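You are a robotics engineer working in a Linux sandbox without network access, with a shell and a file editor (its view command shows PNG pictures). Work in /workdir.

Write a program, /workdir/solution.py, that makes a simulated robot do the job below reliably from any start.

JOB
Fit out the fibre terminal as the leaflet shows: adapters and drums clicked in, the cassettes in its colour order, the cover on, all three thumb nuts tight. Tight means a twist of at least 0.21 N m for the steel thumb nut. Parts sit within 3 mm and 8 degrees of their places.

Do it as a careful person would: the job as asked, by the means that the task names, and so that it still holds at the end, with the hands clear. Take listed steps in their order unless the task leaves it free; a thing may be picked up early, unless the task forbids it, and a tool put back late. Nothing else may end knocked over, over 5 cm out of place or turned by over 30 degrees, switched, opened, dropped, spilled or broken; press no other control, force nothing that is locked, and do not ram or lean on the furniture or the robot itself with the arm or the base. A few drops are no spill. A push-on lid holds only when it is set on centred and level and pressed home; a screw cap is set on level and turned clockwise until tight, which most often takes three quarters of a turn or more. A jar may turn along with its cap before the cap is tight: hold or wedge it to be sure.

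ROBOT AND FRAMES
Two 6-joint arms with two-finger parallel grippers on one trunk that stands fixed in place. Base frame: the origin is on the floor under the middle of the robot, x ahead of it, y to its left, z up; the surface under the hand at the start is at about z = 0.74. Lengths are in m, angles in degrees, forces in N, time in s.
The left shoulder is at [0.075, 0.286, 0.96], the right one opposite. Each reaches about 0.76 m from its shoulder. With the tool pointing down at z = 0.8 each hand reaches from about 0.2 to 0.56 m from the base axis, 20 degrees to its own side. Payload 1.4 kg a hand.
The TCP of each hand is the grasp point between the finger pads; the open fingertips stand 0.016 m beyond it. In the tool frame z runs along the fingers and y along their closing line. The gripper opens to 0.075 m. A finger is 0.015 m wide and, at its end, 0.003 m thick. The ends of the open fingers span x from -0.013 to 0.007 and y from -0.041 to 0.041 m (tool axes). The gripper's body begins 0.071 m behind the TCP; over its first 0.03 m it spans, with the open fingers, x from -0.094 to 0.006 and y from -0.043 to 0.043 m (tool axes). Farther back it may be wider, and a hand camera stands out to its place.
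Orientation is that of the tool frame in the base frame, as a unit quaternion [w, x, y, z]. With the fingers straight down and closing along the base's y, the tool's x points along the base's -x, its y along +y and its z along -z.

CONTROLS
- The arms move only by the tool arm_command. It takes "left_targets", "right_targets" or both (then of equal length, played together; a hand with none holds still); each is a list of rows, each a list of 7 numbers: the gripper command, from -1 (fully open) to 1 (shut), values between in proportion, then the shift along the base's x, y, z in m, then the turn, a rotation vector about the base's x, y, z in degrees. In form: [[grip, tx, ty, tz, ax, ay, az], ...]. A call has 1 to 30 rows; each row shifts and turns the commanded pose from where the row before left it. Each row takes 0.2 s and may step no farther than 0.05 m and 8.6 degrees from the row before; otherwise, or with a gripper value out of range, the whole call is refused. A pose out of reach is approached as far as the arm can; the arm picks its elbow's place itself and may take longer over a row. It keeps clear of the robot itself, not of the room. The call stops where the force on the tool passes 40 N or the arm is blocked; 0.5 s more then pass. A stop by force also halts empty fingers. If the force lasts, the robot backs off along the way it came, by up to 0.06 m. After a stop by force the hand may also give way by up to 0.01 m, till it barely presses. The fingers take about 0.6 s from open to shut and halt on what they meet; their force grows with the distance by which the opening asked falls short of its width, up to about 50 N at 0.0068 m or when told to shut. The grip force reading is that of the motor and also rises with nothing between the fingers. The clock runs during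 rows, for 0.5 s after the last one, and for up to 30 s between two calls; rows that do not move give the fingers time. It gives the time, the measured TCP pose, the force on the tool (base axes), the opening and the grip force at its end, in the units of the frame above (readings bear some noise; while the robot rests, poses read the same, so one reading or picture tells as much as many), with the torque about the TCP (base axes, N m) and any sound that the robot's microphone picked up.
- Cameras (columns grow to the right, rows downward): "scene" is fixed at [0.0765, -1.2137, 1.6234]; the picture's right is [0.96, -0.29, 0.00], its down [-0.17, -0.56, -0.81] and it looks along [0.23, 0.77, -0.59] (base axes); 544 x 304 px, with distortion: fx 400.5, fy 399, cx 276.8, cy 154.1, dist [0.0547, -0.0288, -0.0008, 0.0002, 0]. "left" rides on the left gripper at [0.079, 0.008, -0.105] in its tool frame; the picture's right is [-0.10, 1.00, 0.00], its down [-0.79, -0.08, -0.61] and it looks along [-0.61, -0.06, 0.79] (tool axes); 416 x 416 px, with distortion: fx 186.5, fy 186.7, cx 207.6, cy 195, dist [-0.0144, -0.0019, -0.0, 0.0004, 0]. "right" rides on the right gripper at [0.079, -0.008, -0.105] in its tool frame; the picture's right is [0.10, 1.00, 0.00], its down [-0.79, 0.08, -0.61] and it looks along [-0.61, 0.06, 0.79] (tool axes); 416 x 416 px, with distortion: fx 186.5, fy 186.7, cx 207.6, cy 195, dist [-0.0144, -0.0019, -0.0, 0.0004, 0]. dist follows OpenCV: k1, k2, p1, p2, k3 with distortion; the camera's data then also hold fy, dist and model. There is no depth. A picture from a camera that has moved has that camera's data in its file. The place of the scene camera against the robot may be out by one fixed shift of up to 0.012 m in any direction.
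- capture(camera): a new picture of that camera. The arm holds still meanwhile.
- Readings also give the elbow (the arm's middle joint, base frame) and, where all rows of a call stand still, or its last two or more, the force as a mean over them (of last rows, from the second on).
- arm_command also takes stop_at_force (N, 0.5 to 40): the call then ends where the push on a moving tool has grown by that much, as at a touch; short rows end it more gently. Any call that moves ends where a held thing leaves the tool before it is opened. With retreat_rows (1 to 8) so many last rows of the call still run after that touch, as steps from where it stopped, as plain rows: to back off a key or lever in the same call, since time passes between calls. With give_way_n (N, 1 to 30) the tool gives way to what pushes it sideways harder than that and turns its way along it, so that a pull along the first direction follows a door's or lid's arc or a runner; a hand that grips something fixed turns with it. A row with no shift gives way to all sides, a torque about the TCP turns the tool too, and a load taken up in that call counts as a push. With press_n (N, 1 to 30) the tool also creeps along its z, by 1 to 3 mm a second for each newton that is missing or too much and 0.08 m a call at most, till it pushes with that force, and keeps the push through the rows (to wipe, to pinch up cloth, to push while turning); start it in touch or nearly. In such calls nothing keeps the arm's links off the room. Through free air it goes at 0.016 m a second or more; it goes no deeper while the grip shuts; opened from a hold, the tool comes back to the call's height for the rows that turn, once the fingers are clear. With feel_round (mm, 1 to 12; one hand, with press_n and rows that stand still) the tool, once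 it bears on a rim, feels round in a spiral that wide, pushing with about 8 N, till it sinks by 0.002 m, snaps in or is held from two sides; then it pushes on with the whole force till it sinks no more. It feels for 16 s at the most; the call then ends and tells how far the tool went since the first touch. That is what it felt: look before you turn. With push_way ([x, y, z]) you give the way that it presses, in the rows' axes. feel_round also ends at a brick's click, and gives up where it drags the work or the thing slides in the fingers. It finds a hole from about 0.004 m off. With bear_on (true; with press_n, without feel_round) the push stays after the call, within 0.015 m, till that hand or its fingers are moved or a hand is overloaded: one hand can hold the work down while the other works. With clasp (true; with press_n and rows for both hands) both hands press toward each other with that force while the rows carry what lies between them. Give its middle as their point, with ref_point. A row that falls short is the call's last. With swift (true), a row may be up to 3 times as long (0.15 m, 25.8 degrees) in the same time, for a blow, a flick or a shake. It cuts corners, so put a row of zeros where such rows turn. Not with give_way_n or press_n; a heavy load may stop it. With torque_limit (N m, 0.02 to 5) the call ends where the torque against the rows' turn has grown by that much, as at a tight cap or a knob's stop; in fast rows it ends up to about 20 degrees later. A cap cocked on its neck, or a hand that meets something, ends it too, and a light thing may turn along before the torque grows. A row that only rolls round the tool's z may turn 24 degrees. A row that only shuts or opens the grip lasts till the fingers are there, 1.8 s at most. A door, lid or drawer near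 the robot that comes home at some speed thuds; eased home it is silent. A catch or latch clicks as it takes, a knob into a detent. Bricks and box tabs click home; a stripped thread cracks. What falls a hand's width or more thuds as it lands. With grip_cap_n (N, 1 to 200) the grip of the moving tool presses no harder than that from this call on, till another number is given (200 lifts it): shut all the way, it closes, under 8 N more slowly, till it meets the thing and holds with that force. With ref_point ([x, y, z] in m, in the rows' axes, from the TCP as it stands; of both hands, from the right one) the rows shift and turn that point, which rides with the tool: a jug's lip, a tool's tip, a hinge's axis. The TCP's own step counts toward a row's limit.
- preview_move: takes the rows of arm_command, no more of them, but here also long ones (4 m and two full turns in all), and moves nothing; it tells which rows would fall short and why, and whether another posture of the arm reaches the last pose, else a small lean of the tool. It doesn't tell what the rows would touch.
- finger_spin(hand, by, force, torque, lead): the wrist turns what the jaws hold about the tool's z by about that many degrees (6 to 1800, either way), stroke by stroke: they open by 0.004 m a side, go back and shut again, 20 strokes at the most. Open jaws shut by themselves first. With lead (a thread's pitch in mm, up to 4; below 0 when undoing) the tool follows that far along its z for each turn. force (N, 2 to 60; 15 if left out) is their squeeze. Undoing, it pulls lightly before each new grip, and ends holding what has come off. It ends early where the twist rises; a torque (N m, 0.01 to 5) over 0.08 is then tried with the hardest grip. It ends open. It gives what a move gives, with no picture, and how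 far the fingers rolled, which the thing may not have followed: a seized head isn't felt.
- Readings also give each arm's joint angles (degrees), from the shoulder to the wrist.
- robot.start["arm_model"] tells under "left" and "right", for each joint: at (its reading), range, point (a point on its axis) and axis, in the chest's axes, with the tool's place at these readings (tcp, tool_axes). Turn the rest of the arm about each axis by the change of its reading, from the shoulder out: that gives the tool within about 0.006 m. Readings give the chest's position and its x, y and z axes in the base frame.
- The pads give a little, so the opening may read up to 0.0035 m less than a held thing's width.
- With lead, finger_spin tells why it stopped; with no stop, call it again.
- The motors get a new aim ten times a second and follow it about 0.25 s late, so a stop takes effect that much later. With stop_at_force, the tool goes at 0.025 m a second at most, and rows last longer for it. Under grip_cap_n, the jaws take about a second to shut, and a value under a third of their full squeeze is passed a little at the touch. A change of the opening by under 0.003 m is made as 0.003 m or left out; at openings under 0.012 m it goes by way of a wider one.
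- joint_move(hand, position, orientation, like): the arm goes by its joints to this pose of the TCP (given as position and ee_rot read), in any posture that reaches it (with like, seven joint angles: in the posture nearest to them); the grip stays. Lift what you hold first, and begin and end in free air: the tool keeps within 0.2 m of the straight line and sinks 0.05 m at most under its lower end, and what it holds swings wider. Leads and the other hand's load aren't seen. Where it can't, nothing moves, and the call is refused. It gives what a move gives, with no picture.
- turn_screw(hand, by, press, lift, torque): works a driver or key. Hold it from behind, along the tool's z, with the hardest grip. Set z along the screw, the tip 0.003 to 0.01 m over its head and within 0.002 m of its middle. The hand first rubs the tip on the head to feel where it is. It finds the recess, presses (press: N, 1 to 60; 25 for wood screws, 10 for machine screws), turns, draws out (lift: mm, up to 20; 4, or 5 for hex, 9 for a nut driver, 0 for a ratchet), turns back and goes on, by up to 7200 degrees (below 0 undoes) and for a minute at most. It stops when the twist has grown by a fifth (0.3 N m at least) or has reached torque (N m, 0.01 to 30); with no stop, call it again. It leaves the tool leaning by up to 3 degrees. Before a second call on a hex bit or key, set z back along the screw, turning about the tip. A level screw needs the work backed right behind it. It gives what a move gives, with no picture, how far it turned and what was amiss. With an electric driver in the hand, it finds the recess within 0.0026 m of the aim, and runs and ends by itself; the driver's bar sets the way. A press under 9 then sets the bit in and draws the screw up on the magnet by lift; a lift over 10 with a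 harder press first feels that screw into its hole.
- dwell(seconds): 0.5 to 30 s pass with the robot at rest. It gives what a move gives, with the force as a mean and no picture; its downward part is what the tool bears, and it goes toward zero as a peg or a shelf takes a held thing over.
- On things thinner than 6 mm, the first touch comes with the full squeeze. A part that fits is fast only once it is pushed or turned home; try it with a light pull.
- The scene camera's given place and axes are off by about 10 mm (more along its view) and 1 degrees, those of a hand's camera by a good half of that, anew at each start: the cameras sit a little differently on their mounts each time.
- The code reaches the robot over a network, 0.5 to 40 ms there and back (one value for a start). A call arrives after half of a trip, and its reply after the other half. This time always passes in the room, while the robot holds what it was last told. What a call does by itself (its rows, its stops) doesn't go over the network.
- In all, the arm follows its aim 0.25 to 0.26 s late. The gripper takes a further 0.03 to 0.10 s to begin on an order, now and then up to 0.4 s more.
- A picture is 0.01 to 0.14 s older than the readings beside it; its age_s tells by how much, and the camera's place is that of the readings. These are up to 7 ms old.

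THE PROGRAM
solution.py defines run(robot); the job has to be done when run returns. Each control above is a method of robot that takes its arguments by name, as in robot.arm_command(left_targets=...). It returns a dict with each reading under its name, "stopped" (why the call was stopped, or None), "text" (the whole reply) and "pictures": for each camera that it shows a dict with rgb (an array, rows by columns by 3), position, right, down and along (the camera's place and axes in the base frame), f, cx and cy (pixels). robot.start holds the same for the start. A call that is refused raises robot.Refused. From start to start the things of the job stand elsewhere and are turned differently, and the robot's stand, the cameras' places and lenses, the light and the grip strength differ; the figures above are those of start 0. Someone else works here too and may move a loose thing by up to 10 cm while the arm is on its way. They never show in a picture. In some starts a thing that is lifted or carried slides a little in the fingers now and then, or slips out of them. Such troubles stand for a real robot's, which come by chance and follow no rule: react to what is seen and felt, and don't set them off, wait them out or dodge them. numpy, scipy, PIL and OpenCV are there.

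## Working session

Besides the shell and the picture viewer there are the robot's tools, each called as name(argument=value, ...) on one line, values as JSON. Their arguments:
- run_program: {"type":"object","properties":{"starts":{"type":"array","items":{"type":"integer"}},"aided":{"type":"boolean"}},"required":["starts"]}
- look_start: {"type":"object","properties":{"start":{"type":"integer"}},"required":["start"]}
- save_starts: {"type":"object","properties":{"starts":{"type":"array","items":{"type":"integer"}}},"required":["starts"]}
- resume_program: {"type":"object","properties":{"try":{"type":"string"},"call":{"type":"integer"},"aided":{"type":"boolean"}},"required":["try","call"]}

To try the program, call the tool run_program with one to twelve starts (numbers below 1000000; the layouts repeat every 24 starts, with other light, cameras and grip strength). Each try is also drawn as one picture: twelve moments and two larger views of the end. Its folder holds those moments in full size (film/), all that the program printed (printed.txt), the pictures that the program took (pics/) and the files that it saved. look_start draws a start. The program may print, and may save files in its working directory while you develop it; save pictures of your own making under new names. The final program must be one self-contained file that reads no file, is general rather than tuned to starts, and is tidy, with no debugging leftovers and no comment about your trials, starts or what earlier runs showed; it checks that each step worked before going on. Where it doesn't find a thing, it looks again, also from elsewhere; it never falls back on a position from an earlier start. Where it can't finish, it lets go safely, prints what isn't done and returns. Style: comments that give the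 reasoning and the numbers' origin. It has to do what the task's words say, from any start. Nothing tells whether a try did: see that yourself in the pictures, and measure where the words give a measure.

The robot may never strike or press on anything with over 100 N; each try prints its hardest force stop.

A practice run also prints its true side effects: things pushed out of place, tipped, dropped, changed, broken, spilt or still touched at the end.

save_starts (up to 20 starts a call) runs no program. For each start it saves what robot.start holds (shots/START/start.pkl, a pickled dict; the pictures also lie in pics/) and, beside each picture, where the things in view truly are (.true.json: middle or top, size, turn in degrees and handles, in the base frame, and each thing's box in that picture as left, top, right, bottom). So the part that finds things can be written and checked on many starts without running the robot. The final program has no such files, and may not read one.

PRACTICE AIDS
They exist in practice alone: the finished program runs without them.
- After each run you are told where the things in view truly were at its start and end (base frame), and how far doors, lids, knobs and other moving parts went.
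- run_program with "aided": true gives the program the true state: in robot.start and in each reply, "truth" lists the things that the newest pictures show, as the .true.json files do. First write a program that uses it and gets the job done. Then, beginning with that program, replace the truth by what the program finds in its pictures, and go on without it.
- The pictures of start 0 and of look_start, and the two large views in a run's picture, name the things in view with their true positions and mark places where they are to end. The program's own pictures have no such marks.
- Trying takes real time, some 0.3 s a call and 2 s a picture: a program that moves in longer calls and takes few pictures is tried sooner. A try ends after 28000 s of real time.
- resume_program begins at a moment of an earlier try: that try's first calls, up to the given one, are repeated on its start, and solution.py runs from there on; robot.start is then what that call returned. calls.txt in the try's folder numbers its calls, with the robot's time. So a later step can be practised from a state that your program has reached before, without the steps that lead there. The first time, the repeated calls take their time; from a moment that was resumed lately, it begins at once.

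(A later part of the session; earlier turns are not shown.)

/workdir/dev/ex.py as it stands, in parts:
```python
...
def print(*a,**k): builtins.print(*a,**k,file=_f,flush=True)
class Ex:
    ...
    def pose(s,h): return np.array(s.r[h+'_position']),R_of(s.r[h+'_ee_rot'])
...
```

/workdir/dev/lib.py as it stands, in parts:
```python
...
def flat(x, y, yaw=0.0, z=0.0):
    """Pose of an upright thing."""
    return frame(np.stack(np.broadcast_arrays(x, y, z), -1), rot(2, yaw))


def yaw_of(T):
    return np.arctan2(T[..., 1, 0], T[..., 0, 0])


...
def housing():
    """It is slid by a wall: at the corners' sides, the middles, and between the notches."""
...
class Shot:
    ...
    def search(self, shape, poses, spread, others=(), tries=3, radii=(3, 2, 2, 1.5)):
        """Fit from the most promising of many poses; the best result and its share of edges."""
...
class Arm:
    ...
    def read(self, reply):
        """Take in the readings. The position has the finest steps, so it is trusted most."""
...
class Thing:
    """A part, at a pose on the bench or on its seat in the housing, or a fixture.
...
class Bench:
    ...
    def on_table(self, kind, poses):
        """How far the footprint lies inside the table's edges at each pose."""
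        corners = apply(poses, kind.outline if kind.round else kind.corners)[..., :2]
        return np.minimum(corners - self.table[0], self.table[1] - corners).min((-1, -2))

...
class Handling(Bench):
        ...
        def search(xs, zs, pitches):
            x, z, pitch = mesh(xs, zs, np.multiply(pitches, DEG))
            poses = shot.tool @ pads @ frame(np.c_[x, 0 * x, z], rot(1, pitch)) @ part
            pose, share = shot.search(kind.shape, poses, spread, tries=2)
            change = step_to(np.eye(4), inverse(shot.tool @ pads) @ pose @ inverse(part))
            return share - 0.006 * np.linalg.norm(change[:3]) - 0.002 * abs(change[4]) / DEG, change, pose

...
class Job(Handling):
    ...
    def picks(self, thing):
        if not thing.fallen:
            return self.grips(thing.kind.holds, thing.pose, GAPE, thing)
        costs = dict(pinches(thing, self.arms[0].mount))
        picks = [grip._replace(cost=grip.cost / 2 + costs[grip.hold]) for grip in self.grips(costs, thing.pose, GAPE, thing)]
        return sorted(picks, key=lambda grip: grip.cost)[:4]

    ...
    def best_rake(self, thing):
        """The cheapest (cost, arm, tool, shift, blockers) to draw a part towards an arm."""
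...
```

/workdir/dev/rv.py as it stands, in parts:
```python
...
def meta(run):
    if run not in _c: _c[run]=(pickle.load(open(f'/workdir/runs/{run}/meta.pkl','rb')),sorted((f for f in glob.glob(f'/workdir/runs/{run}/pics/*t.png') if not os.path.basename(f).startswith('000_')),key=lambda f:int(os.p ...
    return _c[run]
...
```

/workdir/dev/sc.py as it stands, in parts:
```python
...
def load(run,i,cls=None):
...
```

```bash
cd /workdir; cat src/c_parts.py
```

```text
# All sizes below were measured in close pictures of the hand cameras. A part's
# origin is the middle of its underside, with x along its longer side.

SLOTS = [(-75.8, 6.7)] + [(-44.3 + 37.9 * i, 13.2) for i in range(4)]  # middle, half width
RAIL_Y, STACK, CRADLE, MIDDLE_ROW, POST_X, NOTCHES = -55, (-55, 47), (62, 47), -8, 113, (-70, 0, 70)
HALF_X, HALF_Y, WALL, RIM, FLOOR = 130, 105, 3.4, 32.8, 3.1
LID = 33.6  # the cover's top, over its own rim
THREAD = 6.6  # turns of a nut on its stud, with a pitch of 1 mm
HANDLE = (-34.5, 34.5, -6.7, 6.7, LID, 57.3)
FINGERTIPS = np.array([[-6.5, 0, 16], [6.5, 0, 16]])  # the ends of a finger's edge, in tool axes


def housing_solids():
    """Boxes and tubes of the housing without its floor; -y is the notched front."""
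    inner_x, inner_y = HALF_X - WALL, HALF_Y - WALL
    boxes = mirrored((inner_x, HALF_X, -HALF_Y, HALF_Y, FLOOR, RIM), y=False)
    boxes += [(-inner_x, inner_x, inner_y, HALF_Y, FLOOR, RIM), (-inner_x, inner_x, -HALF_Y, -inner_y, FLOOR, 11)]
    ends = [-inner_x] + [x + side for x in NOTCHES for side in (-11, 11)] + [inner_x]
    boxes += [(a, b, -HALF_Y, -inner_y, 11, RIM) for a, b in zip(ends[::2], ends[1::2])]
    rail = [(-94, 94, -8, 8, FLOOR, 17)]
    ends = [-94] + [x + side * half for x, half in SLOTS for side in (-1, 1)] + [94]
    for a, b in zip(ends[::2], ends[1::2]):
        rail += mirrored((a, b, 1.7, 8, 17, 24), x=False)
    cradle = [(-36, 36, -20, 20, FLOOR, 9)] + mirrored((40.4, 44.8, -16, 16, FLOOR, 15.5), y=False)
    cradle += mirrored((30, 40, 25.3, 30, FLOOR, 15.7))
    tubes = [(*STACK, 2.7, 0, FLOOR, 46.6), (0, MIDDLE_ROW, 14.6, 11.6, FLOOR, 9)]
    for side in (-1, 1):
        tubes += [(STACK[0] + side * 38, STACK[1], 2.7, 0, FLOOR, 42.8), (side * 62, MIDDLE_ROW, 4.8, 0, FLOOR, 18.5),
                  (side * POST_X, 0, 8, 0, FLOOR, 63), (side * POST_X, 0, 2.7, 0, 63, 74)]
    return boxes + shifted(rail, 0, RAIL_Y) + shifted(cradle, *CRADLE), tubes


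def adapter_shape(half, caps):
    boxes = [(-half, half, -13.7, 13.7, 0, 9)] + mirrored((half, half + 4.7, -1.5, 1.5, 0, 9), y=False)
    for x in caps:
        boxes += mirrored((x - 4.4, x + 4.4, 13.7, 18.9, 1, 8), x=False)
    return Shape(boxes, lines=[((-half, y, 9), (half, y, 9)) for y in (-4.25, 4.25)], spacing=1)


def cassette_shape():
    boxes = [(-50, 50, -28, 28, 0, 4)] + mirrored((-50, 50, 25.1, 28, 4, 9), x=False)
    boxes += mirrored((47.1, 50, -25.1, 25.1, 4, 9), y=False)
    return Shape(boxes, [(0, 0, 9.2, 3.7, 4, 8.5)] + [(x, 0, 12.5, 11.1, 4, 7.5) for x in (-29, 29)])


def grommet_shape():
    return Shape([(-10.6, 10.6, -2.1, 2.1, 3, 22)] + mirrored((-14.2, 14.2, 2.1, 7.5, 0, 22), x=False), spacing=1)


def cover_lines():
    """The cover is clear, so its edges are drawn as lines that nothing of it hides."""
    label = np.array(rectangle(30, 8, LID + 0.3))
    return np.array([*rectangle(HALF_X - 0.8, HALF_Y - 0.8, LID), *label + [0, 87.4, 0], *label - [0, 87.4, 0]])


def housing_shape():
    boxes, tubes = housing_solids()
    return Shape([(-HALF_X, HALF_X, -HALF_Y, HALF_Y, 0, FLOOR), *boxes], tubes, spacing=2.5)


def patch(xs, ys, z):
    return np.transpose(mesh(xs, ys, [z]))


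def disc(radius, z):
    return np.vstack([[0, 0, 0], circle(8) * radius / 2, circle(8) * radius]) + z * UP


# Degrees about the jaws' closing line. At 52 the camera would be as low as the fingertips.
TILTS = (-8, 0, 8, 16, 22, 28, 35, 42, 49)


class Hold:
    """A way to hold a part: across width, with the fingers ending tip above its underside.

    It has one tool pose (in the part's axes) for each heading that the part's symmetry
    makes alike. A rough hold is off the middle, or steep, and only serves to fetch the part.
    """

    def __init__(self, width, tip, tilt, headings, at=(0, 0), turn=0, rough=False):
        self.width, self.tip, self.tilt, self.turn = width, tip, tilt, turn
        self.rough = rough or tilt > 35
        R = pointing(0, tilt * DEG)
        # The middle of the pads' ends comes over the place, their lowest corner to tip.
        position = -R @ [0, 0, 11]
        position[2] = tip - (FINGERTIPS @ R.T)[:, 2].min()
        self.headings = np.multiply(headings, DEG)
        self.pose = flat(*at, turn * DEG) @ frame(position, R)
        self.poses = flat(0, 0, self.headings) @ self.pose
        self.slack = 5  # by which the shut jaws may miss the width
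        self.release = self  # the hold as which the part is put down again


class Kind:
    """A sort of thing. Its marks are points of known colour, the most telling first. Each of
    its grasps is (width, tip, place, turn), the first being the one by which it is fitted.
    Shut fingertips press it home at its button, and draw it along by one of its handles.
    The more the hand is tilted, the flatter the camera's view; tight fits bear less of that.
    Its coat gives the colour at any point of its surface, if that is not all of the first mark's."""

    def __init__(self, name, count, shape, marks=(), grasps=(), hull=None, button=None, handles=None,
                 steepest=35, coat=None):
        self.name, self.count, self.shape, self.marks, self.steepest = name, count, shape, marks, steepest
        self.coat = coat or (lambda *point: marks[0][0] if marks else "light")
        self.round = not len(shape.boxes)
        self.height, self.radius = shape.high[2], shape.radius
        self.button = np.array(button or (0, 0, self.height))
        self.handles = np.array(handles or [self.button])
        self.hull = hull or (shape if self.round else Shape([np.c_[shape.low, shape.high]], spacing=20))
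        self.corners = np.array(list(itertools.product(*np.c_[shape.low, shape.high])))
        self.half = shape.high[:2]
        sides = [np.linspace(a, b, int(np.linalg.norm(np.subtract(b, a)) / 12) + 2) for a, b in rectangle(*self.half, 0)]
        self.outline = circle(12) * self.radius if self.round else np.vstack(sides)
        headings = range(0, 360, 15 if self.round else 180)
        self.holds = [Hold(width, tip, tilt, headings, *place, rough=i > 0)
                      for i, (width, tip, *place) in enumerate(grasps) for tilt in TILTS]
        if self.round:  # it shoots out of fingers that end short of its middle, as steep ones easily do
            self.holds[-2:] = [Hold(hold.width, min(hold.tip, 6), hold.tilt, headings, (4, 0)) for hold in self.holds[-2:]]

    def skin(self):
        """Points of the surface, the normals there, and their colours."""
        points, normals = self.shape.surface()
        return points, normals, np.array([self.coat(*point) for point in points])

    def middle(self):
        return (self.skin[0].min(0) + self.skin[0].max(0)) / 2

    def beyond(self, poses, points):
        """How far, in plan view, points lie outside the footprint at each pose."""
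        local = abs(apply(inverse(poses), points)[..., :2])
        if self.round:
            return np.linalg.norm(local, axis=-1) - self.radius
        x, y = np.moveaxis(local - self.half, -1, 0)
        return np.hypot(np.maximum(x, 0), np.maximum(y, 0)) + np.minimum(np.maximum(x, y), 0)


def adapter(colour, count, half, caps):
    marks = [(colour, patch(span(half - 2, 2.2), (-11, -8, 8, 11), 9)), ("pale", patch(span(half - 2, 2.2), [0], 9)),
             ("black", patch(caps, (-16.5, 16.5), 8))]
    return Kind(colour + " adapter", count, adapter_shape(half, caps), marks,
                [(38, 0), (2 * half + 9.4, 0, (0, 0), 90)], steepest=28,
                coat=lambda x, y, z: "black" if abs(y) > 13.7 else "plain" if abs(y) < 4.25 and z > 8 else colour)


def housing():
    """It is slid by a wall: at the corners' sides, the middles, and between the notches."""
    kind = Kind("housing", 1, housing_shape(), hull=Shape(*housing_solids(), spacing=20))
    places = [((x, HALF_Y - WALL / 2), 0) for x in (-100, -35, 35, 100)] + [((HALF_X - WALL / 2, y), 90) for y in (-65, 65)]
    kind.holds = [Hold(WALL, 16, tilt, (0, 180), at, turn + flip)
                  for at, turn in places for flip in (0, 180) for tilt in (0, 16, 28)]
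    return kind


HOUSING = housing()
SINGLE, TWIN = adapter("blue", 1, 6.4, [0]), adapter("green", 4, 12.9, [-6.4, 6.4])
SPLITTER = Kind("splitter", 1, Shape([(-40, 40, -25, 25, 0, 12)], lines=rectangle(32, 10.9, 12)),
                [("pale", patch(span(29, 9.7), (-8.5, 8.5), 12)), ("black", patch(span(36, 12), (-21, -16, 16, 21), 12))],
                [(50, 0), (50, 0, (-25, 0))], handles=[(-28, 0, 12), (28, 0, 12)],
                coat=lambda x, y, z: "light" if abs(x) < 32 and abs(y) < 10.9 and z > 11 else "black")
CASSETTES = [Kind(colour + " cassette", 1, cassette_shape(), [(colour, patch(span(47, 15.7), span(25, 12.5), 7))],
                  [(56, 0), (56, 0, (-35, 0))], button=(20, 18, 4), handles=[(-29, 0, 4), (29, 0, 4)])
             for colour in ("blue", "orange", "green", "brown")]  # from the bottom up, as in the leaflet
NUT = Kind("thumb nut", 3, Shape(tubes=[(0, 0, 7, 2.8, 0, 5.2), (0, 0, 14, 0, 5.2, 13.5), (0, 0, 13, 0, 14.6, 15)], spacing=1),
           [("steel", disc(11, 15))], [(28, 3)], hull=Shape(tubes=[(0, 0, 14, 0, 0, 15)]), steepest=16,
           coat=lambda *point: "light")
CAPSULE = Kind("capsule", 1, Shape(tubes=[(0, 0, 10.55, 0, 1.1, 24.4), (0, 0, 10.85, 0, 24.4, 28.9), (0, 0, 9.45, 0, 29.6, 30)], spacing=1),
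               [("orange", disc(8, 30))], [(22, 12)], hull=Shape(tubes=[(0, 0, 11, 0, 0, 30)]),
               coat=lambda x, y, z: "orange" if z > 24.4 else "light")
DRUM = Kind("drum", 2, Shape(tubes=[(0, 0, 14.5, 5, 0, 16), (0, 0, 14.5, 0, 16, 19.9), (0, 0, 16.25, 11.6, 19.9, 22.1)], spacing=1),
            [("yellow", disc(14, 22))], [(32, 12)], steepest=22)
GROMMET = Kind("grommet", 3, grommet_shape(), [("black", np.transpose(mesh(span(12, 6), (-5, 5), (2, 20))))],
               [(15, 6), (15, 12, (-8, 0)), (29, 12, (0, 0), 90)], steepest=28)
COVER = Kind("cover", 1, Shape([HANDLE], lines=[*cover_lines(), *rectangle(HALF_X, HALF_Y, 0)], spacing=2),
             [("yellow", patch(span(27, 6.75), (83, 92), LID)), ("yellow", patch(span(27, 6.75), (-83, -92), LID)),
              ("pale", patch(span(30, 10), (-3, 3), 57))],
             [(14, LID + 3)], hull=Shape([(-HALF_X, HALF_X, -HALF_Y, HALF_Y, 0, LID), HANDLE], spacing=15),
             handles=[(0, -80, LID), (0, 80, LID), (-90, 0, LID), (90, 0, LID)])
BY_HANDLE = [Hold(14, RIM + LID + 4, tilt, (0, 180)) for tilt in TILTS]  # holds on the closed housing
KINDS = [COVER, SPLITTER, *CASSETTES, TWIN, SINGLE, DRUM, CAPSULE, GROMMET, NUT]

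# What stays put: the strip that the adapters lie on, the leaflet on its easel (which leans
# back by 25 degrees from its front, -y), and the beam that carries the arms.
STRIP = Kind("strip", 1, Shape([(-130, 130, -7, 7, 0, 8)], spacing=2), [("black", patch(span(126, 6), (-4, 4), 8))])
EASEL = Shape([(-225, 225, 0.36 * z - 85, 85, z, z + 40) for z in range(0, 320, 40)], spacing=200)
LEAFLET = Kind("leaflet", 1, EASEL, hull=EASEL)
TRUNK = Kind("trunk", 1, Shape([(-135, 135, -380, 380, 0, 165)], spacing=200))


class Seat:
    """Where a part belongs in the housing. Its underside meets the guides at the height
    entry. It is pressed home with push (N), or, without one, till it clicks."""

    def __init__(self, name, kind, x, y, z, entry, push=None):
        self.name, self.kind, self.pose, self.push = name, kind, frame([x, y, z]), push
        self.depth = entry - z
        self.thing, self.fast = None, False
        self.tries = 0  # to press or screw home what is on it
        self.turns = THREAD  # that a nut may still need


def leaflet_steps():
    """The seats of steps 2 to 10 of the leaflet; within each list the order is free."""
    sides = (("left", -1), ("right", 1))
    return [
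        [Seat(f"adapter {i + 1}", TWIN if i else SINGLE, x, RAIL_Y, 17, 24) for i, (x, _) in enumerate(SLOTS)],
        [Seat("splitter", SPLITTER, *CRADLE, 9, 16, 10)],
        *[[Seat(kind.name, kind, *STACK, FLOOR + 9 * i, 46, 6)] for i, kind in enumerate(CASSETTES)],
        [Seat("stack nut", NUT, *STACK, FLOOR + 36, 46.6, 4)],
        [Seat("capsule", CAPSULE, 0, MIDDLE_ROW, FLOOR, 9, 8)]
        + [Seat(f"{name} drum", DRUM, 62 * side, MIDDLE_ROW, FLOOR, 18.5) for name, side in sides],
        [Seat(f"grommet {i + 1}", GROMMET, x, WALL / 2 - HALF_Y, 11, RIM, 12) for i, x in enumerate(NOTCHES)],
        [Seat("cover", COVER, 0, 0, RIM, 44, 14)],
        [Seat(f"{name} cover nut", NUT, POST_X * side, 0, RIM + LID, 74, 4) for name, side in sides],
    ]


@functools.cache
def assembly(*seats):
    """The housing with the parts of these seats, as one shape."""
    parts = [(HOUSING.shape, np.zeros(3))] + [(seat.kind.shape, seat.pose[:3, 3]) for seat in seats]
    return Shape(np.vstack([shape.boxes + place[:, None] for shape, place in parts]),
                 np.vstack([shape.tubes + (x, y, 0, 0, z, z) for shape, (x, y, z) in parts]),
                 np.vstack([shape.lines + place for shape, place in parts]), spacing=2.5)


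# The hand, in tool axes. At these depths z a finger runs from its front face back
# to the given x and is so thick; measured in pictures of one hand by the other.
FINGER_Z = np.array([16, 6, -5, -12, -22, -31, -44, -52])
FINGER_BACK = np.array([-6.5, -16, -27, -35, -47, -62, -96, -96])
FINGER_THICK = np.array([2.8, 4.5, 6.4, 7.6, 11.7, 15.5, 21.5, 24])
FINGER_FRONT = 6.8
BODY = [(-96, 10, -48, 48, -101, -62), (-76, -12, -32, 32, -170, -101)]
# The outline of a finger as its own camera sees it: x, y beyond half the opening, z.
FINGER_OUTLINE = np.array([(-39.9, 1.9, -23), (-22.8, 0.5, -5), (-5.5, 0.3, 16), (6.5, 0.3, 16),
                           (6.5, 2.8, 16), (7, 7.4, -11.5), (7.1, 11.7, -22), (7, 19.4, -40)])
TIP = frame([0, 0, 16])


def hand_pieces(opening):
    """Corner points of convex pieces that together make up the hand."""
    pieces = [list(itertools.product(*np.reshape(box, (3, 2)))) for box in BODY]
    for side in (-1, 1):
        levels = [[(x, side * (opening / 2 + y), z) for x in (FINGER_FRONT, back) for y in (0, thick)]
                  for z, back, thick in zip(FINGER_Z, FINGER_BACK, FINGER_THICK)]
        levels.append([(x, y, -70) for x, y, _ in levels[-1]])
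        pieces += [lower + upper for lower, upper in zip(levels, levels[1:])]
    return np.array(pieces, float)


def hand_points(opening, mount):
    """Points over the hand's surface, closest together near the fingertips."""
    points = []
    for z in (16, 12, 7, 1, -6, -14, -23, -33, -44, -54):
        back, thick = (np.interp(-z, -FINGER_Z, table) for table in (FINGER_BACK, FINGER_THICK))
        for x in np.linspace(back, FINGER_FRONT, int((FINGER_FRONT - back) / (6 - z / 8)) + 2):
            points += [(x, side * (opening / 2 + y), z) for side in (-1, 1) for y in (0, thick)]
    for box in BODY:
        points += itertools.product(np.linspace(*box[:2], 5), np.linspace(*box[2:4], 5), box[5:])
    # The camera is a 20 mm cube just behind its lens, on a stick from the motor.
    cube = apply(mount, list(itertools.product((-11, 0, 11), (-11, 0, 11), (-22, 0))))
    return np.vstack([points, cube, np.linspace((-12, 0, -120), cube.mean(0), 6)])
```

```bash
cd /workdir/dev; cat sc.py; cat sq lg cl; ls ../runs | tail -30
```

```text
"job with the scene that was logged with a picture"
from rv import *; import mock,io
KK={**KINDS,'leaflet':LEAFLET,'trunk':TRUNK}
def load(run,i,cls=None):
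    M=meta(run)[0]; sc=M[i]['scene']; j=(cls or mock.Mock)(mock.Rb); j.acts=[]; j.worst=(0,'',0); j.housing.pose=sc['H']; j.table=sc['table']
    j.fixtures=[Thing(KK[n],T) for n,T in sc['fixtures']]
    j.strip=next((t for t in j.fixtures if t.kind is STRIP),None); j.leaflet=next((t for t in j.fixtures if t.kind is LEAFLET),None); seats={s.name:s for s in sum(j.steps,[])}
    for n,T,seat,held in sc['things']:
        t=Thing(KK[n],T); t.held=held; j.things.append(t)
        if seat: j.assign(seats[seat],t); seats[seat].fast=True
    for a in j.arms:
        m=next((m for m in M[i::-1] if m['arm']==a.name),None); a.offsets=m['offsets']; a.lean=np.zeros(3); a.bracket=m['mount']; a.balance=m.get('balance',np.ones(3)); a.table_colour=m['table']; a.q=m['q']
    return j
def jshot(j,run,i):
    s=shot(run,i); s.clutter=[(t.kind.hull if t.kind is COVER else t.kind.shape,t.pose) for t in j.obstacles()]; return s
#!/bin/bash
# sq RUN [n]: troubles, each sort at most n times, with counts
for d in "$@"; do echo "== $d"; grep -E "TROUBLE|HEARD|CRASH|Error|cannot" /workdir/runs/$d/log.txt | sed -E 's/ +/ /g' | awk -v n=${N:-2} '{k=$0; sub(/^\[[^]]*\] /,"",k); gsub(/[-0-9.]+/,"",k); c[k]++; if(c[k]<=n) print substr($0,1,120)} END{for(k in c) if(c[k]>n) print "   x" c[k], substr(k,1,70)}'; tail -1 /workdir/runs/$d/log.txt; done
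#!/bin/bash
# lg RUN t0 t1 [grep pattern]
sed -E 's/ +/ /g; s/\[ /[/g; s/ \]/]/g; s/-0\.([] ])/0\1/g; s/\.([] ])/\1/g' /workdir/runs/$1/log.txt | awk -F'[][ s]' -v a=$2 -v b=$3 '$2>=a && $2<=b' | grep -v " stock " | grep -E "${4:-.}" | cut -c1-${W:-150}
#!/bin/bash
# cl RUN c0 c1
awk -v a=$2 -v b=$3 '$1>=a && $1<=b' /workdir/runs/$1/calls.log | grep -v " dwe " | sed -E 's/ +/ /g; s/\[ /[/g; s/ \]/]/g; s/-0\.([] ])/0\1/g; s/\.([] ])/\1/g; s/,//g' | cut -c1-${W:-170}
022_start274
022_start275
022_start276
023_start277
023_start278
023_start279
024_start301
024_start302
024_start303
024_start304
024_start305
024_start306
024_start307
024_start308
024_start309
024_start310
024_start311
024_start312
025_start313
025_start314
025_start315
025_start316
025_start317
025_start318
025_start319
025_start320
025_start321
025_start322
025_start323
025_start324
```

```bash
cd /workdir/dev; export OMP_NUM_THREADS=1; ./sq 025_start318; ./lg 025_start318 0 9999 "PLAN|raked|TROUBLE" | tail -32 | head -20; cat > /tmp/t.py <<'E'
from sc import *
M=meta('025_start318')[0]; print(len(M))
j=load('025_start318',len(M)-1,Job)
print(j.table, DEV.xyw(j.housing.pose) if hasattr(DEV,'xyw') else '')
for t in j.loose+j.fixtures: print(t.kind.name, np.round(t.pose[:2,3]), round(yaw_of(t.pose)/DEG))
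E
PYTHONPATH=. python /tmp/t.py
```

```text
== 025_start318
[344s c224 p49] TROUBLE the green adapter cannot be taken as planned
[491s c312 p64] TROUBLE the green adapter is not where it was
[688s c454 p91] TROUBLE the orange cassette cannot be taken as planned
[735s c490 p98] TROUBLE the orange cassette cannot be taken as planned
[897s c603 p116] TROUBLE the green cassette is out of reach
[900s c606 p117] TROUBLE the green cassette is out of reach
   x15 TROUBLE the green cassette is out of reach
[1588s c802 p180] cpu 886.76 wall 3686.34
[550s c355 p72] PLAN place [581 -14 -94 0 0] -> [549 6 -4 0 0] 325.28 6897
[550s c355 p72] PLAN slide left 28 11 11
[580s c371 p75] PLAN fit splitter left 35 3.36 3.72
[626s c408 p82] PLAN fit blue cassette left 8 0.52 1.67
[675s c447 p89] PLAN fit orange cassette left 35 4.38 5.62
[688s c454 p91] TROUBLE the orange cassette cannot be taken as planned
[688s c454 p91] PLAN stage orange cassette left 35 [671 182 23 0 0] -> [563 225 -45 0 0] 13.8
[720s c481 p96] PLAN fit orange cassette left 8 0.9 3.69
[735s c490 p98] TROUBLE the orange cassette cannot be taken as planned
[735s c490 p98] PLAN fit orange cassette left 16 1.64 3.43
[786s c533 p105] PLAN rake green cassette left [784 356 -81 0 0] [-76.3 111.4 0] 122 4.22
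[807s c542 p106] raked green cassette [-76.3 111.4 0] [-4.4 -2.1 5.8 0.3 -1.2 -0.3]
[812s c546 p107] PLAN rake green cassette left [733 464 -81 0 0] [-37.4 -25 0] 138 1.7
[831s c555 p108] raked green cassette [-37.4 -25 0] [0.7 20.7 -2.8 -3.4 0.4 1.1]
[839s c560 p109] PLAN stage drum left 28 [644 422 0 0 0] -> [538 425 0 0 0] 5.49
[871s c590 p114] PLAN rake green cassette left [707 442 -82 0 0] [-119.6 62.6 0] 146 -1.37
[891s c599 p115] raked green cassette [-119.6 62.6 0] [0.4 2.4 3.1 -0.7 1 0.3]
[897s c603 p116] TROUBLE the green cassette is out of reach
[900s c606 p117] TROUBLE the green cassette is out of reach
[908s c612 p119] TROUBLE the green cassette is out of reachTraceback (most recent call last):
  File "/tmp/t.py", line 1, in <module>
    from sc import *
  File "/workdir/dev/sc.py", line 2, in <module>
    from rv import *; import mock,io
    ^^^^^^^^^^^^^^^^
  File "/workdir/dev/rv.py", line 2, in <module>
    from lib import *; from u import *; from ba2 import overlay
    ^^^^^^^^^^^^^^^^^
  File "/workdir/dev/lib.py", line 18, in <module>
    import cv2
ModuleNotFoundError: No module named 'cv2'
```

```bash
cd /workdir/dev; echo $PYTHONPATH; export OMP_NUM_THREADS=1; PYTHONPATH=.:$PYTHONPATH python /tmp/t.py
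```

```text
181
[[np.int64(330), np.int64(-647)], [np.int64(970), np.int64(547)]] [549  17  -4   0   0]
cover [ 591. -379.] -99
brown cassette [660. 321.] 63
drum [540. 422.] 0
capsule [ 432. -373.] 0
grommet [ 343. -337.] 83
grommet [ 356. -105.] 72
grommet [ 406. -212.] 21
thumb nut [ 410. -498.] 0
thumb nut [ 341. -210.] 0
thumb nut [339. -15.] 0
drum [788. 231.] 0
trunk [0. 0.] 0
strip [405. 109.] 86
leaflet [882. -65.] -92
```

```bash
cd /workdir/dev; export OMP_NUM_THREADS=1; cat > /tmp/t.py <<'E'
from sc import *
M=meta('025_start318')[0]
for i in (114,115,116,117):
  j=load('025_start318',i,Job)
  print(i,[(t.kind.name, np.round(t.pose[:2,3]), round(yaw_of(t.pose)/DEG)) for t in j.loose if 'cass' in t.kind.name])
j=load('025_start318',117,Job)
g=[t for t in j.loose if t.kind.name=='green cassette']
if not g:
    g=[Thing(CASSETTES[2],flat(590,540,100*DEG))]; j.things+=g
g=g[0]
print(j.on_table(g.kind,g.pose), j.picks(g), j.best_rake(g)[0])
E
PYTHONPATH=.:$PYTHONPATH python /tmp/t.py; ./lg 025_start318 885 912
```

```text
114 [('brown cassette', array([667., 326.]), 64), ('green cassette', array([707., 442.]), -82)]
115 [('brown cassette', array([667., 326.]), 64), ('green cassette', array([707., 442.]), -82)]
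116 [('brown cassette', array([665., 325.]), 64)]
117 [('brown cassette', array([665., 325.]), 64)]
-41.102536625284415 [] inf
[891s c599 p115] raked green cassette [-119.6 62.6 0] [0.4 2.4 3.1 -0.7 1 0.3]
[897s c603 p116] TROUBLE the green cassette is out of reach
[900s c606 p117] TROUBLE the green cassette is out of reach
[908s c612 p119] TROUBLE the green cassette is out of reach
```

```bash
cd /workdir/dev; grep -E "stock" ../runs/025_start318/log.txt | sed -E 's/ +/ /g' | awk -F'[][ s]' '$2>=885 && $2<=920' | cut -c1-150; python rv.py 025_start318 116 117 k=1 n=2 raw=1
```

```text
[897s c603 p116] stock green cassette 0.84 0.84 [589 505 -82 0 0]
[900s c606 p117] stock green cassette 0.51 0.84 [590 505 -82 0 0]
[908s c612 p119] stock green cassette 0.31 0.81 [588 504 -82 0 0]
```

View /workdir/v/a.png

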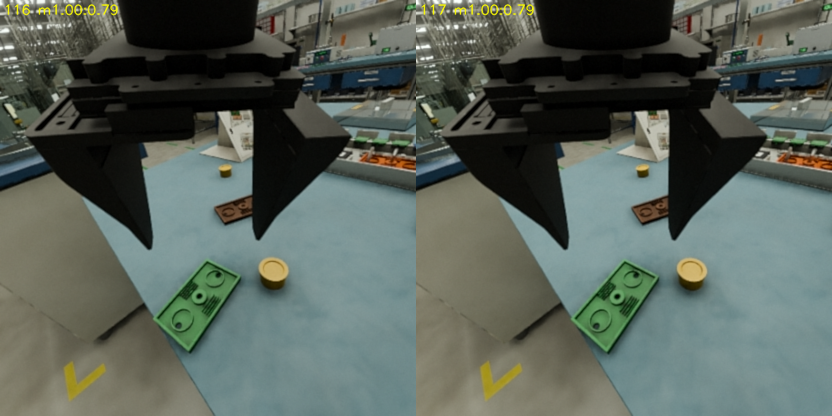

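```bash
cd /workdir/dev; ./sq 025_start319; W=170 ./lg 025_start319 2000 3000 "PLAN|TROUBLE|lifted|took|grip|raked|test lift|HEARD|refind" | head -120
```

```text
== 025_start319
[298s c195 p47] TROUBLE the green adapter is not where it was
[547s c368 p78] TROUBLE the left arm: stopped in row 3 (left hand): the held thing left the tool; the commanded pose is 
[547s c368 p78] TROUBLE the brown cassette has left the fingers
[1054s c684 p135] cannot 66.47 -2.55
[1054s c684 p135] TROUBLE the orange cassette cannot be fitted as it is held
[1776s c1160 p213] TROUBLE the drum cannot be taken as planned
[1822s c1196 p220] TROUBLE the drum is not where it was
[2206s c1511 p271] TROUBLE the grommet 2 does not enter its guides
[2443s c1685 p300] TROUBLE the right arm: stopped in row 4 (right hand): the held thing left the tool; the commanded pos
[2443s c1685 p300] TROUBLE the cover has left the fingers
[2518s c1739 p308] TROUBLE the cover does not come free
[2560s c1766 p313] TROUBLE the right arm: stopped in row 4 (right hand): the held thing left the tool; the commanded pos
[2560s c1766 p313] TROUBLE the cover has left the fingers
[2632s c1819 p321] TROUBLE the cover does not come free
[2849s c1969 p361] TROUBLE the cover is not to be seen
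[2896s c2006 p373] TROUBLE the cover is not to be seen
   x6 TROUBLE the cover does not come free
   x3 TROUBLE the cover is not to be seen
[3091s c2143 p406] cpu 598.96 wall 7114.69
[2000s c1342 p245] refind drum [-2 -0.3 0 0 0 0] 0.94
[2000s c1342 p245] PLAN fit left drum left 22 1.46 2.4
[2003s c1345 p246] refind drum [2 2.5 0 0 0 0] 0.83
[2007s c1350 p247] refind drum [-0.9 -1 0 0 0 0] 0.88
[2014s c1357 p247] took drum error -2.84 31.4 [-0.5 0 -0.1 0 -0.5 0]
[2015s c1358 p247] lifted drum 34.4
[2016s c1360 p248] grip drum 31.4 [3.6 0.4 1.7 0.1 0 0] 0.79 0.78 => [3.6 0.2 1.2 0 0 0]
[2020s c1363 p249] grip drum 31.4 [-1.2 0 0.7 -0.1 0.4 0] 0.82 0.74 => [0 0 0 0 0 0]
[2025s c1369 p250] grip drum 31.4 [-0.6 0.1 0.3 0 -0.3 0.1] 0.79 0.77 => [0 0 0 0 0 0]
[2030s c1375 p251] grip drum 31.4 [0.8 0.1 -0.5 0 -0.7 0] 0.77 0.76 => [0 0 0 0 -0.1 0]
[2039s c1383 p252] PLAN fit grommet 3 right 8 0.03 0.44
[2048s c1387 p253] refind grommet [-1.7 -2.2 0 0 0 -0.9] 0.92
[2053s c1391 p254] refind grommet [-1 -0.5 0 0 0 0.1] 0.81
[2060s c1399 p254] took grommet error -1.03 14.1 [-0.1 0 -0.9 0 -0.6 0]
[2062s c1400 p254] lifted grommet 35.9
[2062s c1402 p255] grip grommet 14.1 [5.2 -0.1 -3.1 0.1 0.8 -0.2] 0.85 0.84 => [2 -0.1 0.2 0 0.1 0]
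[2068s c1405 p256] grip grommet 14.1 [0 0 0 0 0.3 -0.1] 0.94 0.93 => [0 0 0 0 0 0]
[2072s c1410 p257] grip grommet 14.1 [-0.1 -0.1 0.1 0 0.3 -0.1] 0.82 0.78 => [0 0 0 0 0 0]
[2081s c1417 p258] grip grommet 14.1 [-0.3 0 0.4 0 0.5 -0.1] 0.87 0.63 => [0 0 0 0 0.1 0]
[2089s c1425 p259] PLAN fit grommet 2 right 22 1.56 1.8
[2094s c1428 p260] refind grommet [-3.7 -0.9 0 0 0 -0.1] 0.96
[2102s c1432 p261] refind grommet [-0.8 0.3 0 0 0 0] 0.9
[2109s c1438 p261] took grommet error -0.77 14.1 [0.5 0 -0.6 0 -0.2 0]
[2110s c1439 p261] lifted grommet 32.88
[2111s c1441 p262] grip grommet 14.1 [3.5 -0.2 -2.1 0 -8.1 -0.1] 0.8 0.77 => [0.5 -0.2 -0.1 0 -1.3 0]
[2115s c1444 p263] grip grommet 14.1 [1.1 0 -1.5 0 -2.9 -0.1] 0.8 0.84 => [-0.1 0 -0.3 0 -0.3 0]
[2120s c1449 p264] grip grommet 14.1 [1.1 0 -1.2 0 -2.7 0] 0.76 0.49 => [0 0 -0.2 0 -0.3 0]
[2136s c1460 p265] grip grommet 14.1 [0.8 0 -0.7 0 -2.3 0.1] 0.77 0.8 => [0 0 -0.1 0 -0.3 0]
[2147s c1468 p266] grip grommet 14.1 [0.8 0 -0.5 0 -1.6 0.1] 0.8 0.81 => [0 0 0 0 -0.2 0]
[2151s c1472 p267] grip grommet 14.1 [0.9 0 -1 0 -3.7 0.1] 0.77 0.44 => [0 0 -0.2 0 -0.4 0]
[2167s c1483 p268] grip grommet 14.1 [0.7 0 -0.3 0 -1.3 0.2] 0.81 0.85 => [0 0 0.1 0 -0.1 0]
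[2183s c1494 p269] grip grommet 14.1 [0 0 0.5 0.1 -0.2 0] 0.82 0.81 => [0 0 0.2 0 0 0]
[2189s c1500 p270] grip grommet 14.1 [5.1 0 0.3 0 9.7 0.1] 0.86 0.52 => [1.2 -0.1 2.8 0 9.2 0]
[2192s c1504 p271] grip grommet 14.1 [3.1 0.2 -1.8 0 1.1 0.2] 0.79 0.48 => [0 0 0.1 0 0.1 0]
[2206s c1511 p271] TROUBLE the grommet 2 does not enter its guides
[2206s c1512 p271] test lift 8.75
[2213s c1515 p272] grip grommet 14.1 [3.5 0.1 -2 0 0.9 0.2] 0.53 0.53 => [0 0 0.1 0 0.1 0]
[2221s c1523 p273] refind grommet [2.6 0 0 0 0 0.6] 0.83
[2221s c1523 p273] PLAN fit grommet 2 right 16 1.84 2.57
[2225s c1526 p274] refind grommet [1.1 0 0 0 0 0.2] 0.9
[2232s c1530 p275] refind grommet [0.3 0.2 0 0 0 -0.2] 0.85
[2239s c1537 p275] took grommet error 0.0 14.1 [-0.7 0 -1.5 0 0 0]
[2240s c1538 p275] lifted grommet 33.65
[2241s c1540 p276] grip grommet 14.1 [2.8 0 -2.5 -0.1 4.5 0.3] 0.75 0.72 => [0.1 -0.1 -0.2 0 0.7 0]
[2248s c1543 p277] grip grommet 14.1 [0.1 0 -0.2 0 -0.2 0] 0.81 0.86 => [0 0 0 0 0 0]
[2254s c1550 p278] grip grommet 14.1 [1.2 -0.1 -1.9 -0.1 -4.2 0] 0.79 0.73 => [-0.1 0 -0.4 0 -0.5 0]
[2262s c1557 p279] grip grommet 14.1 [-0.1 0 0.6 0 0.5 0] 0.63 0.55 => [0 0 0.2 0 0.1 0]
[2270s c1565 p280] PLAN fit grommet 1 right 28 2.75 3.91
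[2275s c1568 p281] refind grommet [-2 3.8 0 0 0 -0.2] 0.89
[2281s c1572 p282] refind grommet [1.7 0.1 0 0 0 0.1] 0.91
[2288s c1579 p282] took grommet error -1.08 14.1 [-0.2 0 0.5 0 -0.2 0]
[2289s c1580 p282] lifted grommet 35.15
[2290s c1582 p283] grip grommet 14.1 [5 0 -0.5 0 2.8 0.1] 0.8 0.8 => [2.1 -0.1 0.7 0 0.4 0]
[2294s c1585 p284] grip grommet 14.1 [0.3 0 -0.2 0 -0.3 0] 0.85 0.63 => [0 0 0 0 0 0]
[2300s c1592 p285] grip grommet 14.1 [-0.1 0 0 0 -0.1 -0.1] 0.77 0.34 => [0 0 0 0 0 0]
[2309s c1599 p286] grip grommet 14.1 [-4.3 0.1 2.9 0 3.7 -0.3] 0.64 0.62 => [0 0 0.4 0 0.4 0]
[2318s c1607 p287] PLAN place [566 18 -93 0 0] -> [550 318 -83 0 0] 392.57 all 6886
[2318s c1607 p287] PLAN slide left 16 16 16
[2350s c1626 p290] PLAN rake cover right [646 -370 -89 0 0] [-120.5 60.8 0] 170 -3.73
[2359s c1630 p291] refind cover [-7.8 3 0 0 0 0.9] 0.81
[2374s c1635 p291] raked cover [-120.5 60.8 0] [2.6 -3.3 2.6 0.7 0.7 -0.2]
[2382s c1639 p292] PLAN stage cover right 35 [534 -304 -90 0 0] -> [596 -100 -23 0 0] 27.93
[2389s c1642 p293] refind cover [-1.5 -0.7 0 0 0 -0.1] 0.98
[2398s c1646 p294] refind cover [-2.2 0.2 0 0 0 0.2] 1.08
[2405s c1653 p294] took cover error -1.32 13.7 [0.1 0 0.5 0 -0.2 0]
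[2406s c1654 p294] lifted cover 22.93
[2407s c1656 p295] grip cover 13.7 [2.7 -0.1 -0.3 -0.8 -0.3 -0.1] 0.58 0.58 => [2.1 -0.1 -0.1 -0.4 -0.3 -0.1]
[2412s c1659 p296] grip cover 13.7 [0 -0.1 0 0.1 0 0] 0.7 0.7 => [0 0 0 0 0 0]
[2419s c1667 p297] refind cover [2 -0.8 0 0 0 -0.1] 1.04
[2419s c1667 p297] PLAN stage cover right 49 [599 -100 -23 0 0] -> [621 0 0 0 0] 30.32
[2424s c1670 p298] refind cover [-2.1 0.3 0 0 0 -0.1] 1.05
[2432s c1674 p299] refind cover [-1.1 0.5 0 0 0 0.2] 0.87
[2440s c1681 p299] took cover error -0.05 13.7 [0.3 0 2.4 0 -0.1 0]
[2440s c1682 p299] lifted cover 23.79
[2442s c1684 p300] grip cover 13.7 [0.5 0.1 -0.4 0 0 -0.2] 0.63 0.61 => [0.3 0 -0.3 0 0 -0.1]
[2443s c1685 p300] TROUBLE the right arm: stopped in row 4 (right hand): the held thing left the tool; the commanded pose is now the measured one
[2443s c1685 p300] TROUBLE the cover has left the fingers
[2448s c1690 p301] PLAN stage cover right 42 [593 -103 157 0 0] -> [621 -25 0 0 0] 31.7
[2453s c1693 p302] refind cover [2 -2.1 0 0 0 0.1] 1.03
[2461s c1697 p303] refind cover [1.2 -0.4 0 0 0 0] 1.06
[2469s c1704 p303] took cover error -0.67 13.7 [0.2 0 2 0 0.1 0]
[2470s c1705 p303] lifted cover 20.87
[2471s c1707 p304] grip cover 13.7 [0 -0.1 -3.5 -0.2 0.3 0.1] 0.45 0.66 => [-0.3 -0.1 -2.7 -0.1 0.3 0]
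[2474s c1710 p305] grip cover 13.7 [0 0 0 0 0 0] 0.64 0.56 => [0 0 0 0 0 0]
[2483s c1718 p306] refind cover [2.1 0.2 0 0 0 0] 1.1
[2483s c1718 p306] PLAN stage cover left 49 [626 -23 0 0 0] -> [621 25 0 0 0] 31.42
[2495s c1723 p307] refind cover [-3.2 -0.4 0 0 0 0.2] 1.02
[2505s c1728 p308] refind cover [-2.3 -1.5 0 0 0 0.1] 0.97
[2513s c1735 p308] took cover error -1.32 13.7 [1 0 2.1 0 0 0]
[2514s c1736 p308] lifted cover 16.49
[2518s c1739 p308] TROUBLE the cover does not come free
[2528s c1746 p310] PLAN stage cover right 49 [618 -18 0 0 0] -> [621 -75 -23 0 0] 33.38
[2539s c1750 p311] refind cover [2.5 -1.8 0 0 0 -0.1] 1.09
[2547s c1754 p312] refind cover [0.5 -1 0 0 0 -0.2] 0.92
[2555s c1761 p312] took cover error 0.67 13.7 [2 0 1.9 0 0.1 0]
[2556s c1762 p312] lifted cover 20.29
[2558s c1765 p313] grip cover 13.3 [2 0.1 -7.2 0.4 4.4 -0.4] 0.27 0.38 => [1.5 0 -7.1 0.2 4.4 -0.3]
[2560s c1766 p313] TROUBLE the right arm: stopped in row 4 (right hand): the held thing left the tool; the commanded pose is now the measured one
[2560s c1766 p313] TROUBLE the cover has left the fingers
[2564s c1771 p314] PLAN stage cover left 49 [614 -26 179 0 0] -> [621 -25 -23 0 0] 32.86
[2575s c1775 p315] refind cover [2.8 -2.7 0 0 0 0.2] 1.08
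[2584s c1780 p316] refind cover [1.3 -0.6 0 0 0 0.1] 0.98
[2592s c1787 p316] took cover error -1.95 13.7 [-0.4 0 1.5 0 0.3 0]
[2593s c1788 p316] lifted cover 17.02
[2594s c1790 p317] grip cover 13.7 [2.6 0.1 0.5 0.1 0.2 0.3] 0.7 0.7 => [2.1 0.1 0.4 0.1 0.2 0.3]
[2598s c1793 p318] grip cover 13.7 [-1.1 0.3 -0.1 0 -0.1 0.2] 0.76 0.76 => [-0.1 0 -0.1 0 -0.1 0.1]
[2606s c1802 p319] refind cover [-2.1 1.2 0 0 0 -0.3] 1.0
[2606s c1802 p319] PLAN stage cover left 42 [621 -25 -23 0 0] -> [621 50 0 0 0] 31.01
[2611s c1805 p320] refind cover [-0.2 0.8 0 0 0 0] 1.06
[2619s c1808 p321] refind cover [-1.3 0 0 0 0 0] 0.96
[2626s c1815 p321] took cover error -2.01 13.7 [-1 0 1.9 0 0.9 0]
[2627s c1816 p321] lifted cover 10.76
[2632s c1819 p321] TROUBLE the cover does not come free
[2645s c1828 p324] PLAN stage cover left 42 [617 -24 157 0 0] -> [621 50 0 0 0] 32.62
[2650s c1831 p325] refind cover [-1.3 0.3 0 0 0 -0.3] 1.08
[2658s c1834 p326] refind cover [0.6 0 0 0 0 0.1] 0.98
[2666s c1841 p326] took cover error -2.24 13.7 [-0.8 0 1.4 0 0.6 0]
[2667s c1842 p326] lifted cover 11.05
[2671s c1845 p326] TROUBLE the cover does not come free
[2756s c1898 p343] PLAN stage cover left 42 [603 -40 156 0 0] -> [596 50 0 0 0] 25.77
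```

```bash
cd /workdir/dev; W=220 ./cl 025_start319 1812 1819; W=220 ./cl 025_start319 1652 1659; for r in ../runs/02[45]_*; do echo -n "$(basename $r): "; grep -E "PLAN (stage|fit) cover |lifted cover|PLAN rake cover" $r/log.txt | sed -E 's/ +/ /g; s/\[ /[/g' | awk '{if($4=="lifted") printf "L%d; ", $6; else if($5=="rake") printf "rake; "; else printf "%s %s %s ", $5,substr($7,1,1),$8}' | cut -c1-200; echo; done
```

```text
1812 2623.9 arm l 1 g0.25 [13.8 -7.9 26.2] [-2.1 -3.8 0.1] > [616.3 -27.4 54.4] [3.7 -2.7 0.1] [-0.03 -0.02 -0.02] 27.8 0.1 
1813 2624.6 arm l 1 g0.25 [-0.3 0.2 1.2] [0 0 0] > [616.2 -27.3 54.2] [-0.9 0.4 0.7] [0.0 -0.02 0.04] 27.8 0.0 
1814 2625.4 arm l 1 g0.25 [-0.2 0.2 1.3] [0 0 0] > [616 -27.1 54.2] [-2.2 2.0 0.0] [-0.04 -0.07 0.03] 27.8 0.0 
1815 2626.3 arm l 1 g1.00 [0 0 0] [0 0 0] {'grip_cap_n': 200} > [615.8 -27.6 54.1] [-2.2 1.6 0.1] [-0.21 -0.2 0.02] 13.7 60.1 
1816 2627.2 arm l 2 g1.00 [7.6 -4.2 53.2] [-1.4 -2.5 0.1] > [606.4 -22 66.7] [-0.5 0.7 -4.6] [-0.03 -0.03 0.03] 13.7 60.1 
1817 2629.4 arm l 8 g1.00 [0.9 -0.5 -35.1] [0 0 0] > [613.9 -26.5 57.3] [7.1 -5.1 -2.2] [0.01 -0.1 0.03] 13.7 59.5 
1818 2630.4 arm l 1 g0.25 [0 0 0] [0 0 0] > [616.8 -27.5 58.2] [-6.7 2.8 0.5] [-0.03 0.0 -0.03] 27.8 0.0 
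1819 2631.5 arm l 3 g0.25 [-8.9 5.1 38.9] [1.4 2.5 -0.1] > [612.3 -23.6 100.2] [-4.4 1.6 -1.6] [-0.02 -0.11 0.02] 27.8 0.1 
1652 2404.1 arm r 1 g0.25 [0.6 -0.2 1.3] [0 0 0] > [535.6 -294.8 54.1] [-2.5 -0.2 0.8] [0.04 -0.02 -0.03] 28.1 0.1 
1653 2405.0 arm r 1 g1.00 [0 0 0] [0 0 0] {'grip_cap_n': 200} > [536 -294.8 54.2] [0.1 -0.5 -0.9] [0.01 0.09 -0.07] 13.7 59.9 
1654 2405.9 arm r 2 g1.00 [2.5 -1.5 42.3] [-0.5 -0.9 0.1] > [532.5 -295.7 77.6] [-5.6 -1.0 -4.5] [0.03 -0.06 0.03] 13.7 60.1 
1657 2410.7 arm r 15 g1.00 [58.1 199.9 14.8] [1 -2.2 66] > [588.6 -100.2 98.7] [1.4 0.2 -1.4] [-0.04 0.02 0.0] 13.7 60.3 
024_start301: stage r 49 L12; stage r 49 L17; fit l 28 L17; 

024_start302: fit r 28 L29; 

024_start303: fit r 8 L28; 

024_start304: fit r 0 L26; 

024_start305: rake; fit r 0 L24; fit r -8 L23; fit r 35 L25; 

024_start306: fit r 8 L25; 

024_start307: fit r 22 L25; fit r 22 L28; 

024_start308: fit r -8 L22; 

024_start309: 
024_start310: 
024_start311: 
024_start312: 
025_start313: 
025_start314: stage r 22 rake; rake; rake; stage r 22 stage r 8 L25; stage r 22 L26; fit r 28 L17; 

025_start315: fit r 16 L29; 

025_start316: rake; fit r 8 L23; fit r 16 L25; fit r 22 L30; fit r 28 L29; fit r 16 L26; fit r 8 L28; 

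025_start317: fit r 16 L22; 

025_start318: 
025_start319: rake; stage r 35 L22; stage r 49 L23; stage r 42 L20; stage l 49 L16; stage r 49 L20; stage l 49 L17; stage l 42 L10; stage l 42 L11; stage l 42 L14; stage l 49 L14; stage l 42 L16; 

025_start320: fit r 8 fit r 8 L22; 

025_start321: stage r 8 L26; fit r 8 L23; 

025_start322: rake; stage r 42 L15; fit r 35 L13; fit r 35 L19; 

025_start323: fit r 35 rake; fit r 0 L28; 

025_start324: fit r 35 fit r 35 fit r 35 rake; fit r 35 L21; 
```

```bash
cd /workdir/dev; cat > /tmp/t.py <<'E'
import re,glob,numpy as np
for r in sorted(glob.glob('../runs/02[45]_*')):
    L=open(r+'/log.txt').read().splitlines()
    C={}
    for l in open(r+'/calls.log'):
        try: C[int(l.split()[0])]=l
        except: pass
    out=[]
    for i,l in enumerate(L):
        if 'lifted cover' in l:
            c=int(re.search(r' c(\d+)',l).group(1)); F=[]
            for k in range(c+1,c+9):
                m=re.findall(r'\[([^\]]*)\]',C.get(k,'').split('>')[-1])
                if len(m)>=3 and ' arm ' in C[k]: F.append(float(m[1].replace(',',' ').split()[2]))
            out.append(F)
    if out: print(r[-3:],[list(np.round(F,1)) if 0 else ' '.join('%.1f'%f for f in F) for F in out][:3])
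E
python /tmp/t.py; grep -n "weight" ../src/*.py | grep -v "^../src/[df]_"
```

```text
301 ['-1.5 -0.3 -0.4 0.4 -1.2 -1.8', '-2.5 -2.5 0.5', '-2.1 -2.5 -3.9 -1.9']
302 ['-2.7 -2.0 -3.3 -4.1']
303 ['-1.7 -2.6 -4.7 -4.5']
304 ['-3.8 -3.5 -3.4']
305 ['-4.4 -3.3 -2.6', '-3.2 -2.2 -3.7 -2.8', '-2.4 -2.7 -4.6 -1.6']
306 ['-2.4 -4.0 -3.2 -1.7']
307 ['-2.6 -1.6 -1.6 -3.9', '-2.0 -5.3 -4.4']
308 ['-2.2 -3.0 -3.1 -2.6']
314 ['-1.8 -2.5 -3.1 -0.6', '-3.0 -2.3 -1.5 1.9', '-2.6 -5.1 -4.1 -3.2']
315 ['-4.3 -2.9 -2.5']
316 ['-2.1 -2.0 -3.0', '-4.9 -2.9 -2.4', '-1.9 -3.1 -2.9 -2.2']
317 ['-2.8 -3.2 -3.0 -2.4']
319 ['-1.4 -2.9 -2.1 -2.5', '-1.3 -0.2 0.3', '-2.8 -1.9 -2.7 -2.7']
320 ['-3.2 -2.7 -4.5 -3.2']
321 ['-2.5 -2.8 -1.4', '-2.6 -2.4 -3.3 -2.8']
322 ['-0.7 -0.2 -1.6 0.6 -1.3', '-3.4 0.4 0.0 -1.8 -1.0', '-3.2 -2.6 -2.1 -2.4']
323 ['-2.9 -3.5 -3.1 -2.4']
324 ['-1.1 -4.7']
../src/e_arm.py:32:        self.weight = 0.0  # of what is held, in N
../src/e_arm.py:98:        wrench = np.r_[np.add(push, self.weight * UP), 0, 0, twist]
../src/e_arm.py:231:                off, weight, J = shot.measure(shot.tool @ frame(shift), *shape.edges(self.mount[:3, 3]), radius)
../src/e_arm.py:232:                found.append(np.c_[J[:, :3], off, weight ** 2 / (1 + (off / (0.3 * radius)) ** 2)])
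../src/e_arm.py:233:            J, off, weight = np.split(np.vstack(found), [3, 4], axis=1)
../src/e_arm.py:234:            shift = shift + np.linalg.solve(J.T @ (J * weight) + 0.01 * np.eye(3), J.T @ (weight * off)).ravel()
../src/g_hands.py:129:        thing.pose, arm.thing, arm.weight = arm.load, None, 0.0
../src/g_hands.py:213:        arm.weight = 2.0 * (thing.kind is COVER)
../src/g_hands.py:218:        thing, arm.weight = arm.thing, 0.0
```

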